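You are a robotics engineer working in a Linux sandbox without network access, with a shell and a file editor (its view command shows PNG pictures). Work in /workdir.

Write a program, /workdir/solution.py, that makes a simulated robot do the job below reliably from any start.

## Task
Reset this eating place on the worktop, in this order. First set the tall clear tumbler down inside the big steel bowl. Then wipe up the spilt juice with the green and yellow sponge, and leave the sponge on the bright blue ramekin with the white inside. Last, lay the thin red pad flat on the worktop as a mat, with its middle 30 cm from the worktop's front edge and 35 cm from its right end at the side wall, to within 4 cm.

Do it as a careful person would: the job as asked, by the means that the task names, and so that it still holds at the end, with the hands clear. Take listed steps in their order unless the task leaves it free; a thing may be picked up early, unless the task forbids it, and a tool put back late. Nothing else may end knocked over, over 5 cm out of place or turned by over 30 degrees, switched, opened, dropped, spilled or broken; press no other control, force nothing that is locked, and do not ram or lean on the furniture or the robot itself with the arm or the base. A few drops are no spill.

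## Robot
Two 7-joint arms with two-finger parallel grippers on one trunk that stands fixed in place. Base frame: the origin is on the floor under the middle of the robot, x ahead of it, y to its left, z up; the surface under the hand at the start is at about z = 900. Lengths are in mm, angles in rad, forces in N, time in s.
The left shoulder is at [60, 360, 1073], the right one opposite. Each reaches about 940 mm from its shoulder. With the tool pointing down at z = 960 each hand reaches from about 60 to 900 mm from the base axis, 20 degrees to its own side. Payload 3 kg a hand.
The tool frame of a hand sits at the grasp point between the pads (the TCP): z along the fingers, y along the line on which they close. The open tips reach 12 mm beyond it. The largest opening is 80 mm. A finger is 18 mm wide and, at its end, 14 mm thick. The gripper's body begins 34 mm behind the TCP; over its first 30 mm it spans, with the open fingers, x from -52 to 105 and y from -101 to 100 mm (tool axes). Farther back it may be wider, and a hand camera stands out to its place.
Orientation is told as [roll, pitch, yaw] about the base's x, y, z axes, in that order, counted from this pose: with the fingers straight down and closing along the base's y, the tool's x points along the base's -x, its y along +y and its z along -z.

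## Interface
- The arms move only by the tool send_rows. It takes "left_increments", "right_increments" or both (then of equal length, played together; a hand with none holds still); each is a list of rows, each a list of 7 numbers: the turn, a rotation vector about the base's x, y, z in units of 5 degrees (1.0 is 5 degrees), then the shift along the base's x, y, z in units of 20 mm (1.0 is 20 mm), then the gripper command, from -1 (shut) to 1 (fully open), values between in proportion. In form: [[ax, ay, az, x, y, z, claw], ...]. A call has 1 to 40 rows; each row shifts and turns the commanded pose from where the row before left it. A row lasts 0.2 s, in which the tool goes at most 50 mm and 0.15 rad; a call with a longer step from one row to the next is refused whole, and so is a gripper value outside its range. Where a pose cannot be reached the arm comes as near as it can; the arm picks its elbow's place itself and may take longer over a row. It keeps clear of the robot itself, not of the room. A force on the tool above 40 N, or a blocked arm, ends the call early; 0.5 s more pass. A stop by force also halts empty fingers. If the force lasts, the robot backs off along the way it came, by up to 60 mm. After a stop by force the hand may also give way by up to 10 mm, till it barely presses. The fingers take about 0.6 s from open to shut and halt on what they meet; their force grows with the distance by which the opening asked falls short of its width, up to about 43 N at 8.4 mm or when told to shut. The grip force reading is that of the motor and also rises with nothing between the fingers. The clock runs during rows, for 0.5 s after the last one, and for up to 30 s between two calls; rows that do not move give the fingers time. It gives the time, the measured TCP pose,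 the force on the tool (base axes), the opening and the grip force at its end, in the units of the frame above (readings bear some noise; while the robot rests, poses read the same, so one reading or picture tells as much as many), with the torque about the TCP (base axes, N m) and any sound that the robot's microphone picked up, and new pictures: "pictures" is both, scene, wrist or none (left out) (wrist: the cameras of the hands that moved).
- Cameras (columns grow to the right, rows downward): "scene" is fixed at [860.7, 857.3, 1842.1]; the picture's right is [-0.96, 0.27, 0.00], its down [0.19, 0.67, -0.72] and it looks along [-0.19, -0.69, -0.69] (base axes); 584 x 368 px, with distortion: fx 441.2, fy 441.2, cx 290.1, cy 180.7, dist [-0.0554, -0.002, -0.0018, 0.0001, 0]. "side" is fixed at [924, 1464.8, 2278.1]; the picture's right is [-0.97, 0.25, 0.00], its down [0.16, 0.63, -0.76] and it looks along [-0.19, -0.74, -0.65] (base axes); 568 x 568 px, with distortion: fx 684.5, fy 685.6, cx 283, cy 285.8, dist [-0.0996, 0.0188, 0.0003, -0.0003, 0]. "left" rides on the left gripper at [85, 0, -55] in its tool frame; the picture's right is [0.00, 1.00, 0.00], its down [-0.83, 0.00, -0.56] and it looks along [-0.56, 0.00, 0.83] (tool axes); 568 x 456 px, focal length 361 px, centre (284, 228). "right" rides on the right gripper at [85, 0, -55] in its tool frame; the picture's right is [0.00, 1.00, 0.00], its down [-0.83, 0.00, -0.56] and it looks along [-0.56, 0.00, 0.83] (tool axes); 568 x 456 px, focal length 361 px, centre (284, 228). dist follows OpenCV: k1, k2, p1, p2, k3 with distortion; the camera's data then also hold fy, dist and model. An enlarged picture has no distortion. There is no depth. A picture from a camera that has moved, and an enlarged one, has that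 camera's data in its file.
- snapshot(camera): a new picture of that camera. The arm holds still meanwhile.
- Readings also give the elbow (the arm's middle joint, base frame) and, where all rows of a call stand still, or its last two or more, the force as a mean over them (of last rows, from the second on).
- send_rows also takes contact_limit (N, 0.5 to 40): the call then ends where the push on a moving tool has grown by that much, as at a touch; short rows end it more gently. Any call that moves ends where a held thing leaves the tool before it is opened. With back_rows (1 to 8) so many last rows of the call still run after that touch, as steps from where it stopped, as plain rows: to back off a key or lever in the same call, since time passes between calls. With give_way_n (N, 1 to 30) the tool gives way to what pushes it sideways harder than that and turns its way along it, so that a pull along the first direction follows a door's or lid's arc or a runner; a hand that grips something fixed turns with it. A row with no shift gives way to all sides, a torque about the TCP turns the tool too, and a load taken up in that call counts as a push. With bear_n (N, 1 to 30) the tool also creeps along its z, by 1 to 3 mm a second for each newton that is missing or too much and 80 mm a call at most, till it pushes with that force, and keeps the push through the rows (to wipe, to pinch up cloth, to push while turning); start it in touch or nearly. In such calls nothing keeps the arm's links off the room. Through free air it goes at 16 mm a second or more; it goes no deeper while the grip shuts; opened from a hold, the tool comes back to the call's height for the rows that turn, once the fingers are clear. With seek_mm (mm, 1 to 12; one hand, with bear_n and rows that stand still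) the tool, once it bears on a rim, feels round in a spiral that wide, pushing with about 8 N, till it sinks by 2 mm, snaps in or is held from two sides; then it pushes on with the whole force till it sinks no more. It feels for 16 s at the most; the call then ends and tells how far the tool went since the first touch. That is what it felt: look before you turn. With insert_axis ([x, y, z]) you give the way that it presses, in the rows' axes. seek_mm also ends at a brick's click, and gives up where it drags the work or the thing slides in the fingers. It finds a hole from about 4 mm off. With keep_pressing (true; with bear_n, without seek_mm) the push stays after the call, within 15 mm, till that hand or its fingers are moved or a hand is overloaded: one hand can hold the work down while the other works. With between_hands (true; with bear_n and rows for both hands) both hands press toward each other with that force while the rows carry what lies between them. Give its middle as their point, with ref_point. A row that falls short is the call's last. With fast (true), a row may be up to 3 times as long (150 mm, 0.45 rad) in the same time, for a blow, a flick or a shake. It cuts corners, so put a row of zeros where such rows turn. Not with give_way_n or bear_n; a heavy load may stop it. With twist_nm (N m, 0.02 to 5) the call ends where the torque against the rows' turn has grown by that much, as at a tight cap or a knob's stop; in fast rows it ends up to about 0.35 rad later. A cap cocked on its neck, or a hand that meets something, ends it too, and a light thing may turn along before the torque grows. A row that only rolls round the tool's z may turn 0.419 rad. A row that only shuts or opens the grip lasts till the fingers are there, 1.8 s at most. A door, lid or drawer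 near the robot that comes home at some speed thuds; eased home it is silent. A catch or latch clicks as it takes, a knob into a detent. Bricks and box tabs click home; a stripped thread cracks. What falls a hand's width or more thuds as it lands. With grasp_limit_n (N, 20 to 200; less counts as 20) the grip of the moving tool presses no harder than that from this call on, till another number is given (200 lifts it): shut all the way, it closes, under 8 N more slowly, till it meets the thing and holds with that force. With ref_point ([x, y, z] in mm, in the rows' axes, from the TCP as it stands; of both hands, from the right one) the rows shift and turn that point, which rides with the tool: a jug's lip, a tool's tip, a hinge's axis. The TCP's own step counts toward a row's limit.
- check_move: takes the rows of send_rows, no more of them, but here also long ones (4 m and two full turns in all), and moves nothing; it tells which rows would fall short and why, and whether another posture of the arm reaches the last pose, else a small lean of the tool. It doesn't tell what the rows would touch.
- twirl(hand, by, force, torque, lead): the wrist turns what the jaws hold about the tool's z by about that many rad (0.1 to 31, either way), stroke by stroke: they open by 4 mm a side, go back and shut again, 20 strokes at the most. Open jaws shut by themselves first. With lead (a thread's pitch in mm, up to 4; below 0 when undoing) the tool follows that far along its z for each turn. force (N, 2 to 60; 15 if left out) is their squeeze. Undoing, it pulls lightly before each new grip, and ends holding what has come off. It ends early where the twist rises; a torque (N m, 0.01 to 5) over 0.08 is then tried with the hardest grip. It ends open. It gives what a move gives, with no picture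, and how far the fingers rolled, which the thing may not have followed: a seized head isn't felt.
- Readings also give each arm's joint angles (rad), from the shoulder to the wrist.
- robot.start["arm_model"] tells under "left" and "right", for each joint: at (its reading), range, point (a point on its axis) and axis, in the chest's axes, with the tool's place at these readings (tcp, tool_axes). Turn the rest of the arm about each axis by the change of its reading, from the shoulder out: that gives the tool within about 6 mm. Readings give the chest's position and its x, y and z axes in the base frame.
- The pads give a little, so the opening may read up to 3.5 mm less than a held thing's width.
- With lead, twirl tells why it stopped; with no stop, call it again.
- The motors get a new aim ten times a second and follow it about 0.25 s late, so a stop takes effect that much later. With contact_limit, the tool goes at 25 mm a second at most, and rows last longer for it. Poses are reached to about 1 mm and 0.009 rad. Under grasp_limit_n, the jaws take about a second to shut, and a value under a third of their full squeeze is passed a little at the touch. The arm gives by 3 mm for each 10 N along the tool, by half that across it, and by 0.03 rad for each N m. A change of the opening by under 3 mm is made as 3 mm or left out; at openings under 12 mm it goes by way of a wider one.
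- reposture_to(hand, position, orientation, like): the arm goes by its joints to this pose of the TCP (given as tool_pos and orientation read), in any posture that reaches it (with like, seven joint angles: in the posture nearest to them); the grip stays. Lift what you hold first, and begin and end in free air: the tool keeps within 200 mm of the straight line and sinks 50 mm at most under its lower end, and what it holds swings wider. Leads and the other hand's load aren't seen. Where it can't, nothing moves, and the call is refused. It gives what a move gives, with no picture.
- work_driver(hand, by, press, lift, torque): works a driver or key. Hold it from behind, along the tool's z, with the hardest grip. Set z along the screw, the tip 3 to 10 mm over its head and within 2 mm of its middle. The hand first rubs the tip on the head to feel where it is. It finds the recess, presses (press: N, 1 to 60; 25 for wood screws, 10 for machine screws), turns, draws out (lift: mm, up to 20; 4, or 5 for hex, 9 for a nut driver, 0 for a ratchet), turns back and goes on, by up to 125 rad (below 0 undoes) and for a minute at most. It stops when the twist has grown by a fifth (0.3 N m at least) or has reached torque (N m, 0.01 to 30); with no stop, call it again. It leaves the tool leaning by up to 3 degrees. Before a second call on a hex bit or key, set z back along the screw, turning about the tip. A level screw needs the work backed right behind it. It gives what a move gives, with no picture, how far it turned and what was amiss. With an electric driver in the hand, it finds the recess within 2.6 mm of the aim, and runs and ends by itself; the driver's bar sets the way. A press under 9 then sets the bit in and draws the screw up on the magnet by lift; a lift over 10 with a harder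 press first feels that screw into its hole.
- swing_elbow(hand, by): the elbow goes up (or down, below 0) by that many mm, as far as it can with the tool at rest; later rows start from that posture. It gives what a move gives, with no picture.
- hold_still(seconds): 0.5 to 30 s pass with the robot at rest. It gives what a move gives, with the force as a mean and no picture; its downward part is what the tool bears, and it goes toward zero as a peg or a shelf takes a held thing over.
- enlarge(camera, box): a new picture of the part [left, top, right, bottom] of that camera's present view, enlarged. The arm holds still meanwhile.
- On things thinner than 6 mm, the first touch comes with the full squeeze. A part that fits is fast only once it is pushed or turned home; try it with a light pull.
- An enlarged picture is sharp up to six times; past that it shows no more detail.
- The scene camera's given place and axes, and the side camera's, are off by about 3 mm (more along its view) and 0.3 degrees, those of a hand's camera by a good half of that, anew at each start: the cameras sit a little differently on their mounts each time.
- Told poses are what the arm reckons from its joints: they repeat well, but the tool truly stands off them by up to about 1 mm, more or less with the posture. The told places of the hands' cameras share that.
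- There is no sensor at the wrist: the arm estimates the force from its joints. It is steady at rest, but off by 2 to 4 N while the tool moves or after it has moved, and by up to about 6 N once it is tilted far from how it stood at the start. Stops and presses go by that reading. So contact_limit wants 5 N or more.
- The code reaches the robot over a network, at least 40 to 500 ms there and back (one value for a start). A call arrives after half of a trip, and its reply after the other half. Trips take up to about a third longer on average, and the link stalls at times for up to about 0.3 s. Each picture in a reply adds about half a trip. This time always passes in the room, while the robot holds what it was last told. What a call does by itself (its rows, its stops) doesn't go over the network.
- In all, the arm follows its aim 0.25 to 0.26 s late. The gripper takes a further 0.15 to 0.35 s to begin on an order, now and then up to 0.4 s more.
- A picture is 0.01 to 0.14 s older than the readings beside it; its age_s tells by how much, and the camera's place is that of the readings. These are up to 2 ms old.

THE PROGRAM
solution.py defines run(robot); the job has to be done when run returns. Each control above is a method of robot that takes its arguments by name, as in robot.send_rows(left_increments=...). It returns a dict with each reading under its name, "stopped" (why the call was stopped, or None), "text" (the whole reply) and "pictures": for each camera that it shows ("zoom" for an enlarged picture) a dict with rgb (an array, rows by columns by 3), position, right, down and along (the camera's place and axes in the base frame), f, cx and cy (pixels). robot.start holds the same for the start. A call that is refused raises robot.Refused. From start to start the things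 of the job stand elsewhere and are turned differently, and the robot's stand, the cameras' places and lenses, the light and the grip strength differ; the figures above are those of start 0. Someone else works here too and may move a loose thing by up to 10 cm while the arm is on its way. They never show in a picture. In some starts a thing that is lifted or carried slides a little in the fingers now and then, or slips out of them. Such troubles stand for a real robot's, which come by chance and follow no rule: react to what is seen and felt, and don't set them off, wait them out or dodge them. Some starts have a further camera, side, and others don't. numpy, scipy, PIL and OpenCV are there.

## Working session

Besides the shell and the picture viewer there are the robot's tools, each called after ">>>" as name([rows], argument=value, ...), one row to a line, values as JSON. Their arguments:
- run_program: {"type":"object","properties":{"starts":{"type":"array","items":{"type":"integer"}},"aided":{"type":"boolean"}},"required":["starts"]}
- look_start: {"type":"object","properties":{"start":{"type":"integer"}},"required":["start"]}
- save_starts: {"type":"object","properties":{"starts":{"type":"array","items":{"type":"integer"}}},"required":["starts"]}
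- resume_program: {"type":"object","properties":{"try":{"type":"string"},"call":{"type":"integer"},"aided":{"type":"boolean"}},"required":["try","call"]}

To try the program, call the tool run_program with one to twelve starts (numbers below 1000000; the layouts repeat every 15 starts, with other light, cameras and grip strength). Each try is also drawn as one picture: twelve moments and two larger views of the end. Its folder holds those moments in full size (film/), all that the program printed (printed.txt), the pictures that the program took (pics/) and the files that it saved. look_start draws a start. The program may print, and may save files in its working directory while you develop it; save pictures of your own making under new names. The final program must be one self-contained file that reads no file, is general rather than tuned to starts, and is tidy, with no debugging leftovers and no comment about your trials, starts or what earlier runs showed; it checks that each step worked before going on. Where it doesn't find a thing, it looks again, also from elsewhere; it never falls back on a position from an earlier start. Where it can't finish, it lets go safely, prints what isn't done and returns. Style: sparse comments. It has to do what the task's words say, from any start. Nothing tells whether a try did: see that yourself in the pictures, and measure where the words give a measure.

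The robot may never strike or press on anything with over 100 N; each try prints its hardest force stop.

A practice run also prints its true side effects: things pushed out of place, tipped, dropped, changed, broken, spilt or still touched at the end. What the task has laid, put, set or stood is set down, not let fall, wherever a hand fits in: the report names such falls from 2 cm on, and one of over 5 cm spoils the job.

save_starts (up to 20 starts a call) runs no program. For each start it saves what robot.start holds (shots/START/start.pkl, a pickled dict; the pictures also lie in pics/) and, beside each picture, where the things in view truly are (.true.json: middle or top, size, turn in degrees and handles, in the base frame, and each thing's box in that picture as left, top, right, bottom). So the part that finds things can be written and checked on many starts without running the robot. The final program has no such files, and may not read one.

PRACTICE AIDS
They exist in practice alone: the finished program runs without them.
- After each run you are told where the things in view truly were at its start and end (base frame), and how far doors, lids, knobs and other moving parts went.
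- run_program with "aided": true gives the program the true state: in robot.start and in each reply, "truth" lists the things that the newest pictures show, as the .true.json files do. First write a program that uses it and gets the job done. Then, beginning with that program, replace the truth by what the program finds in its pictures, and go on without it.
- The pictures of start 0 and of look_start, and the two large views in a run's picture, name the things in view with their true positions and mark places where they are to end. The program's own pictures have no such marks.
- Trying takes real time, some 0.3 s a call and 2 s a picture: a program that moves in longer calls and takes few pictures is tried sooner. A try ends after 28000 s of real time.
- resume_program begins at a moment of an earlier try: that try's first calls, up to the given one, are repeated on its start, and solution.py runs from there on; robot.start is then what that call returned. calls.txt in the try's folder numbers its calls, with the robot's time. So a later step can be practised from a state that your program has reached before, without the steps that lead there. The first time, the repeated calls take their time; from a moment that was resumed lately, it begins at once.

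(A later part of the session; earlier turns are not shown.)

>>> run_program(starts=[105,106,107,108,109,110,111,112,113,114,115,116], aided=true)

```text
start 105: the program ran to its end; ended at 221 s after 132 calls; force stops 0; side effects: none; picture: runs/021_start105/film.png
truly, at the start (base frame, mm): cut glass tumbler middle [756.0, -277.0, 959.0], turned 153.0 degrees; steel mixing bowl middle [508.0, 276.0, 953.0], turned -77.0 degrees; sponge middle [571.0, 74.0, 916.0]; ramekin middle [700.0, 20.0, 923.0], turned -90.0 degrees; scouring pad middle [537.0, -334.0, 905.0], turned 161.0 degrees; right end of the worktop top [965.0, -320.0, 900.0], turned -90.0 degrees; oil bottle cap middle [820.0, 285.0, 1113.0], turned -80.0 degrees; oil bottle middle [820.0, 285.0, 1009.0], turned -80.0 degrees; yellow egg separator middle [720.0, 138.0, 944.0], turned -115.0 degrees; salt pot middle [700.0, 285.0, 920.0], turned -90.0 degrees; clean floral bowl middle [730.0, 160.0, 928.0], turned -90.0 degrees; lemon juice jug middle [715.0, 395.0, 940.0], turned 110.0 degrees; kitchen scale tare button middle [884.0, 135.0, 919.0], slid to -0.0 (shut 0.0, open 2.0); floral mug middle [861.0, 495.0, 940.0], turned -70.0 degrees
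truly, at the end (base frame, mm): cut glass tumbler middle [506.0, 273.0, 962.0], turned -163.0 degrees; steel mixing bowl middle [508.0, 276.0, 953.0], turned -77.0 degrees; sponge middle [702.0, 17.0, 962.0]; ramekin middle [700.0, 20.0, 923.0], turned -90.0 degrees; scouring pad middle [703.0, -201.0, 905.0], turned 161.0 degrees; right end of the worktop top [965.0, -320.0, 900.0], turned -90.0 degrees
truly, parts that move: kitchen scale tare button slides from 0 (shut) to 2 (open) mm: -0 at the start, -0 to -0 on the way, -0 at the end; dial turns from 0 (shut) to 355 (open) degrees: 0 at the start, 0 to 0 on the way, 0 at the end
All done.

start 106: the program ran to its end; ended at 214 s after 127 calls; force stops 1, the hardest at 40 N; side effects: none; picture: runs/021_start106/film.png
truly, at the start (base frame, mm): cut glass tumbler middle [729.0, -216.0, 959.0], turned -50.0 degrees; steel mixing bowl middle [530.0, 170.0, 953.0], turned -90.0 degrees; sponge middle [577.0, -6.0, 916.0]; ramekin middle [700.0, 20.0, 923.0], turned -90.0 degrees; scouring pad middle [460.0, -332.0, 905.0], turned 54.0 degrees; right end of the worktop top [965.0, -320.0, 900.0], turned -90.0 degrees; oil bottle cap middle [820.0, 285.0, 1113.0], turned -80.0 degrees; yellow egg separator middle [720.0, 138.0, 944.0], turned -115.0 degrees
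truly, at the end (base frame, mm): cut glass tumbler middle [526.0, 162.0, 962.0], turned -14.0 degrees; steel mixing bowl middle [530.0, 170.0, 953.0], turned -90.0 degrees; sponge middle [700.0, 15.0, 962.0]; ramekin middle [700.0, 20.0, 923.0], turned -90.0 degrees; scouring pad middle [693.0, -199.0, 905.0], turned 54.0 degrees; right end of the worktop top [965.0, -320.0, 900.0], turned -90.0 degrees
truly, parts that move: dial turns from 0 (shut) to 355 (open) degrees: 0 at the start, 0 to 0 on the way, 0 at the end; kitchen scale tare button slides from 0 (shut) to 2 (open) mm: -0 at the start, -0 to -0 on the way, -0 at the end
lay the pad in its place: stopped in row 28 (right hand): the force on the tool passed its limit at 40 N (the readings are from after the stop); the commanded pose is now the measured one
All done.

start 107: the program ran to its end; ended at 194 s after 122 calls; force stops 0; side effects: none; picture: runs/021_start107/film.png
truly, at the start (base frame, mm): cut glass tumbler middle [898.0, -296.0, 959.0], turned -146.0 degrees; steel mixing bowl middle [541.0, 168.0, 953.0], turned 94.0 degrees; sponge middle [534.0, -37.0, 916.0]; ramekin middle [750.0, 20.0, 923.0], turned -90.0 degrees; scouring pad middle [714.0, -360.0, 905.0], turned -113.0 degrees; right end of the worktop top [1015.0, -320.0, 900.0], turned -90.0 degrees; yellow egg separator middle [770.0, 138.0, 944.0], turned -115.0 degrees
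truly, at the end (base frame, mm): cut glass tumbler middle [541.0, 169.0, 962.0], turned -103.0 degrees; steel mixing bowl middle [541.0, 168.0, 953.0], turned 94.0 degrees; sponge middle [753.0, 16.0, 962.0]; ramekin middle [750.0, 20.0, 923.0], turned -90.0 degrees; scouring pad middle [751.0, -201.0, 905.0], turned -114.0 degrees; right end of the worktop top [1015.0, -320.0, 900.0], turned -90.0 degrees
truly, parts that move: dial turns from 0 (shut) to 355 (open) degrees: 0 at the start, 0 to 0 on the way, 0 at the end; kitchen scale tare button slides from 0 (shut) to 2 (open) mm: -0 at the start, -0 to -0 on the way, -0 at the end
All done.

start 108: the program ran to its end; ended at 240 s after 127 calls; force stops 0; side effects: none; picture: runs/021_start108/film.png
truly, at the start (base frame, mm): cut glass tumbler middle [764.0, -226.0, 959.0], turned -38.0 degrees; steel mixing bowl middle [504.0, 157.0, 953.0], turned -179.0 degrees; sponge middle [461.0, -49.0, 916.0]; ramekin middle [733.0, -39.0, 923.0], turned -170.0 degrees; scouring pad middle [606.0, -412.0, 905.0], turned -128.0 degrees; right end of the worktop top [965.0, -320.0, 900.0], turned -90.0 degrees; oil bottle cap middle [820.0, 285.0, 1113.0], turned -80.0 degrees; yellow egg separator middle [720.0, 138.0, 944.0], turned -115.0 degrees; clean floral bowl middle [730.0, 160.0, 928.0], turned -90.0 degrees
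truly, at the end (base frame, mm): cut glass tumbler middle [502.0, 152.0, 962.0], turned 0.0 degrees; steel mixing bowl middle [504.0, 157.0, 953.0], turned -179.0 degrees; sponge middle [734.0, -37.0, 962.0]; ramekin middle [733.0, -39.0, 923.0], turned -170.0 degrees; scouring pad middle [701.0, -198.0, 905.0], turned -128.0 degrees; right end of the worktop top [965.0, -320.0, 900.0], turned -90.0 degrees
truly, parts that move: dial turns from 0 (shut) to 355 (open) degrees: 0 at the start, 0 to 0 on the way, 0 at the end; kitchen scale tare button slides from 0 (shut) to 2 (open) mm: -0 at the start, -0 to -0 on the way, -0 at the end
All done.

start 109: the program ran to its end; ended at 201 s after 117 calls; force stops 0; side effects: none; picture: runs/021_start109/film.png
truly, at the start (base frame, mm): cut glass tumbler middle [881.0, -288.0, 959.0], turned 40.0 degrees; steel mixing bowl middle [580.0, 170.0, 953.0], turned -90.0 degrees; sponge middle [548.0, -54.0, 916.0]; ramekin middle [750.0, 20.0, 923.0], turned -90.0 degrees; scouring pad middle [548.0, -359.0, 905.0], turned 143.0 degrees; right end of the worktop top [1015.0, -320.0, 900.0], turned -90.0 degrees
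truly, at the end (base frame, mm): cut glass tumbler middle [584.0, 173.0, 962.0], turned 74.0 degrees; steel mixing bowl middle [580.0, 170.0, 953.0], turned -90.0 degrees; sponge middle [758.0, 25.0, 962.0]; ramekin middle [750.0, 20.0, 923.0], turned -90.0 degrees; scouring pad middle [747.0, -195.0, 905.0], turned 143.0 degrees; right end of the worktop top [1015.0, -320.0, 900.0], turned -90.0 degrees
truly, parts that move: dial turns from 0 (shut) to 355 (open) degrees: 0 at the start, 0 to 0 on the way, 0 at the end; kitchen scale tare button slides from 0 (shut) to 2 (open) mm: -0 at the start, -0 to -0 on the way, -0 at the end
All done.

start 110: the program ran to its end; ended at 187 s after 126 calls; force stops 0; side effects: none; picture: runs/021_start110/film.png
truly, at the start (base frame, mm): cut glass tumbler middle [733.0, -303.0, 959.0], turned -119.0 degrees; steel mixing bowl middle [530.0, 120.0, 953.0], turned -90.0 degrees; sponge middle [588.0, -81.0, 916.0]; ramekin middle [717.0, -77.0, 923.0], turned 18.0 degrees; scouring pad middle [507.0, -387.0, 905.0], turned -12.0 degrees; right end of the worktop top [965.0, -370.0, 900.0], turned -90.0 degrees; oil bottle cap middle [820.0, 235.0, 1113.0], turned -80.0 degrees; yellow egg separator middle [720.0, 88.0, 944.0], turned -115.0 degrees; clean floral bowl middle [730.0, 110.0, 928.0], turned -90.0 degrees
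truly, at the end (base frame, mm): cut glass tumbler middle [527.0, 116.0, 962.0], turned -72.0 degrees; steel mixing bowl middle [530.0, 120.0, 953.0], turned -90.0 degrees; sponge middle [719.0, -74.0, 962.0]; ramekin middle [717.0, -77.0, 923.0], turned 18.0 degrees; scouring pad middle [696.0, -250.0, 905.0], turned -13.0 degrees; right end of the worktop top [965.0, -370.0, 900.0], turned -90.0 degrees
truly, parts that move: dial turns from 0 (shut) to 355 (open) degrees: 0 at the start, 0 to 0 on the way, 0 at the end; kitchen scale tare button slides from 0 (shut) to 2 (open) mm: -0 at the start, -0 to -0 on the way, -0 at the end
All done.

start 111: the program ran to its end; ended at 245 s after 121 calls; force stops 0; side effects: none; picture: runs/021_start111/film.png
truly, at the start (base frame, mm): cut glass tumbler middle [705.0, -389.0, 959.0], turned -168.0 degrees; steel mixing bowl middle [530.0, 120.0, 953.0], turned -90.0 degrees; sponge middle [603.0, -92.0, 916.0]; ramekin middle [766.0, -111.0, 923.0], turned -170.0 degrees; scouring pad middle [536.0, -400.0, 905.0], turned -2.0 degrees; right end of the worktop top [965.0, -370.0, 900.0], turned -90.0 degrees; oil bottle cap middle [820.0, 235.0, 1113.0], turned -80.0 degrees; yellow egg separator middle [720.0, 88.0, 944.0], turned -115.0 degrees; clean floral bowl middle [730.0, 110.0, 928.0], turned -90.0 degrees
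truly, at the end (base frame, mm): cut glass tumbler middle [530.0, 119.0, 962.0], turned -120.0 degrees; steel mixing bowl middle [530.0, 120.0, 953.0], turned -90.0 degrees; sponge middle [764.0, -111.0, 962.0]; ramekin middle [766.0, -111.0, 923.0], turned -170.0 degrees; scouring pad middle [706.0, -247.0, 905.0], turned -2.0 degrees; right end of the worktop top [965.0, -370.0, 900.0], turned -90.0 degrees
truly, parts that move: dial turns from 0 (shut) to 355 (open) degrees: 0 at the start, 0 to 0 on the way, 0 at the end; kitchen scale tare button slides from 0 (shut) to 2 (open) mm: -0 at the start, -0 to -0 on the way, -0 at the end
All done.

start 112: the program ran to its end; ended at 274 s after 151 calls; force stops 0; side effects: none; picture: runs/021_start112/film.png
truly, at the start (base frame, mm): cut glass tumbler middle [826.0, -238.0, 959.0], turned 76.0 degrees; steel mixing bowl middle [580.0, 170.0, 953.0], turned -90.0 degrees; sponge middle [541.0, -8.0, 916.0]; ramekin middle [849.0, -34.0, 923.0], turned -88.0 degrees; scouring pad middle [520.0, -264.0, 905.0], turned 66.0 degrees; right end of the worktop top [1015.0, -320.0, 900.0], turned -90.0 degrees; oil bottle cap middle [870.0, 285.0, 1113.0], turned -80.0 degrees; yellow egg separator middle [770.0, 138.0, 944.0], turned -115.0 degrees; clean floral bowl middle [780.0, 160.0, 928.0], turned -90.0 degrees; salt pot middle [750.0, 285.0, 920.0], turned -90.0 degrees; oil bottle middle [870.0, 285.0, 1009.0], turned -80.0 degrees; lemon juice jug middle [765.0, 395.0, 940.0], turned 110.0 degrees
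truly, at the end (base frame, mm): cut glass tumbler middle [576.0, 166.0, 962.0], turned 113.0 degrees; steel mixing bowl middle [580.0, 170.0, 953.0], turned -90.0 degrees; sponge middle [852.0, -36.0, 962.0]; ramekin middle [849.0, -34.0, 923.0], turned -88.0 degrees; scouring pad middle [744.0, -188.0, 905.0], turned 67.0 degrees; right end of the worktop top [1015.0, -320.0, 900.0], turned -90.0 degrees
truly, parts that move: dial turns from 0 (shut) to 355 (open) degrees: 0 at the start, 0 to 0 on the way, 0 at the end; kitchen scale tare button slides from 0 (shut) to 2 (open) mm: -0 at the start, -0 to -0 on the way, -0 at the end
leave the sponge on the ramekin: stopped in row 4 (right hand): the held thing left the tool; the commanded pose is now the measured one
All done.

start 113: the program ran to its end; ended at 231 s after 133 calls; force stops 0; side effects: none; picture: runs/021_start113/film.png
truly, at the start (base frame, mm): cut glass tumbler middle [811.0, -203.0, 959.0], turned -128.0 degrees; steel mixing bowl middle [530.0, 170.0, 953.0], turned -90.0 degrees; sponge middle [535.0, 6.0, 916.0]; ramekin middle [700.0, 20.0, 923.0], turned -90.0 degrees; scouring pad middle [484.0, -248.0, 905.0], turned 3.0 degrees; right end of the worktop top [965.0, -320.0, 900.0], turned -90.0 degrees; oil bottle cap middle [820.0, 285.0, 1113.0], turned -80.0 degrees; yellow egg separator middle [720.0, 138.0, 944.0], turned -115.0 degrees; oil bottle middle [820.0, 285.0, 1009.0], turned -80.0 degrees; clean floral bowl middle [730.0, 160.0, 928.0], turned -90.0 degrees; salt pot middle [700.0, 285.0, 920.0], turned -90.0 degrees; lemon juice jug middle [715.0, 395.0, 940.0], turned 110.0 degrees; kitchen scale tare button middle [884.0, 135.0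, 919.0], slid to -0.0 (shut 0.0, open 2.0)
truly, at the end (base frame, mm): cut glass tumbler middle [525.0, 165.0, 962.0], turned -92.0 degrees; steel mixing bowl middle [530.0, 170.0, 953.0], turned -90.0 degrees; sponge middle [701.0, 14.0, 962.0]; ramekin middle [700.0, 20.0, 923.0], turned -90.0 degrees; scouring pad middle [696.0, -197.0, 905.0], turned 3.0 degrees; right end of the worktop top [965.0, -320.0, 900.0], turned -90.0 degrees
truly, parts that move: kitchen scale tare button slides from 0 (shut) to 2 (open) mm: -0 at the start, -0 to -0 on the way, -0 at the end; dial turns from 0 (shut) to 355 (open) degrees: 0 at the start, 0 to 0 on the way, 0 at the end
All done.

start 114: the program ran to its end; ended at 292 s after 217 calls; force stops 0; side effects: none; picture: runs/021_start114/film.png
truly, at the start (base frame, mm): cut glass tumbler middle [803.0, -354.0, 959.0], turned 80.0 degrees; steel mixing bowl middle [503.0, 247.0, 953.0], turned 164.0 degrees; sponge middle [455.0, -89.0, 916.0]; ramekin middle [700.0, -30.0, 923.0], turned -90.0 degrees; scouring pad middle [467.0, -474.0, 905.0], turned -49.0 degrees; right end of the worktop top [965.0, -370.0, 900.0], turned -90.0 degrees; oil bottle cap middle [820.0, 235.0, 1113.0], turned -80.0 degrees; yellow egg separator middle [720.0, 88.0, 944.0], turned -115.0 degrees; clean floral bowl middle [730.0, 110.0, 928.0], turned -90.0 degrees; oil bottle middle [820.0, 235.0, 1009.0], turned -80.0 degrees; salt pot middle [700.0, 235.0, 920.0], turned -90.0 degrees; lemon juice jug middle [715.0, 345.0, 940.0], turned 110.0 degrees; kitchen scale tare button middle [884.0, 85.0, 919.0], slid to -0.0 (shut 0.0, open 2.0)
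truly, at the end (base frame, mm): cut glass tumbler middle [501.0, 244.0, 962.0], turned 133.0 degrees; steel mixing bowl middle [503.0, 247.0, 953.0], turned 164.0 degrees; sponge middle [703.0, -32.0, 962.0]; ramekin middle [700.0, -30.0, 923.0], turned -90.0 degrees; scouring pad middle [467.0, -474.0, 905.0], turned -49.0 degrees; right end of the worktop top [965.0, -370.0, 900.0], turned -90.0 degrees
truly, parts that move: kitchen scale tare button slides from 0 (shut) to 2 (open) mm: -0 at the start, -0 to -0 on the way, -0 at the end; dial turns from 0 (shut) to 355 (open) degrees: 0 at the start, 0 to 0 on the way, 0 at the end
lay the pad in its place: there is no clear way for the hand
lay the pad in its place: there is no clear way for the hand
lay the pad in its place: there is no clear way for the hand
lay the pad in its place: there is no clear way for the hand
lay the pad in its place: there is no clear way for the hand
take the hand clear: the arm fell short
take the hand clear: the arm fell short
take the hand clear: the arm fell short
take the hand clear: the arm fell short
take the hand clear: the arm fell short
Not done: lay the pad in its place; take the hand clear

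start 115: the program ran to its end; ended at 206 s after 127 calls; force stops 0; side effects: none; picture: runs/021_start115/film.png
truly, at the start (base frame, mm): cut glass tumbler middle [778.0, -183.0, 959.0], turned -123.0 degrees; steel mixing bowl middle [562.0, 175.0, 953.0], turned -90.0 degrees; sponge middle [571.0, -15.0, 916.0]; ramekin middle [750.0, 20.0, 923.0], turned -90.0 degrees; scouring pad middle [555.0, -437.0, 905.0], turned -32.0 degrees; right end of the worktop top [1015.0, -320.0, 900.0], turned -90.0 degrees
truly, at the end (base frame, mm): cut glass tumbler middle [560.0, 172.0, 962.0], turned -85.0 degrees; steel mixing bowl middle [562.0, 175.0, 953.0], turned -90.0 degrees; sponge middle [757.0, 16.0, 967.0]; ramekin middle [750.0, 20.0, 923.0], turned -90.0 degrees; scouring pad middle [746.0, -203.0, 905.0], turned -32.0 degrees; right end of the worktop top [1015.0, -320.0, 900.0], turned -90.0 degrees
truly, parts that move: dial turns from 0 (shut) to 355 (open) degrees: 0 at the start, 0 to 0 on the way, 0 at the end; kitchen scale tare button slides from 0 (shut) to 2 (open) mm: -0 at the start, -0 to -0 on the way, -0 at the end
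All done.

start 116: the program ran to its end; ended at 231 s after 136 calls; force stops 0; side effects: none; picture: runs/021_start116/film.png
truly, at the start (base frame, mm): cut glass tumbler middle [889.0, -309.0, 959.0], turned -7.0 degrees; steel mixing bowl middle [615.0, 205.0, 953.0], turned 83.0 degrees; sponge middle [553.0, -23.0, 916.0]; ramekin middle [801.0, -28.0, 923.0], turned -127.0 degrees; scouring pad middle [641.0, -410.0, 905.0], turned -43.0 degrees; right end of the worktop top [1065.0, -320.0, 900.0], turned -90.0 degrees
truly, at the end (base frame, mm): cut glass tumbler middle [612.0, 202.0, 962.0], turned 44.0 degrees; steel mixing bowl middle [615.0, 205.0, 953.0], turned 83.0 degrees; sponge middle [806.0, -29.0, 962.0]; ramekin middle [801.0, -28.0, 923.0], turned -127.0 degrees; scouring pad middle [801.0, -199.0, 905.0], turned -44.0 degrees; right end of the worktop top [1065.0, -320.0, 900.0], turned -90.0 degrees
truly, parts that move: dial turns from 0 (shut) to 355 (open) degrees: 0 at the start, 0 to 0 on the way, 0 at the end; kitchen scale tare button slides from 0 (shut) to 2 (open) mm: -0 at the start, -0 to -0 on the way, -0 at the end
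set the tumbler in the bowl: stopped in row 4 (right hand): the held thing left the tool; the commanded pose is now the measured one
All done.
```

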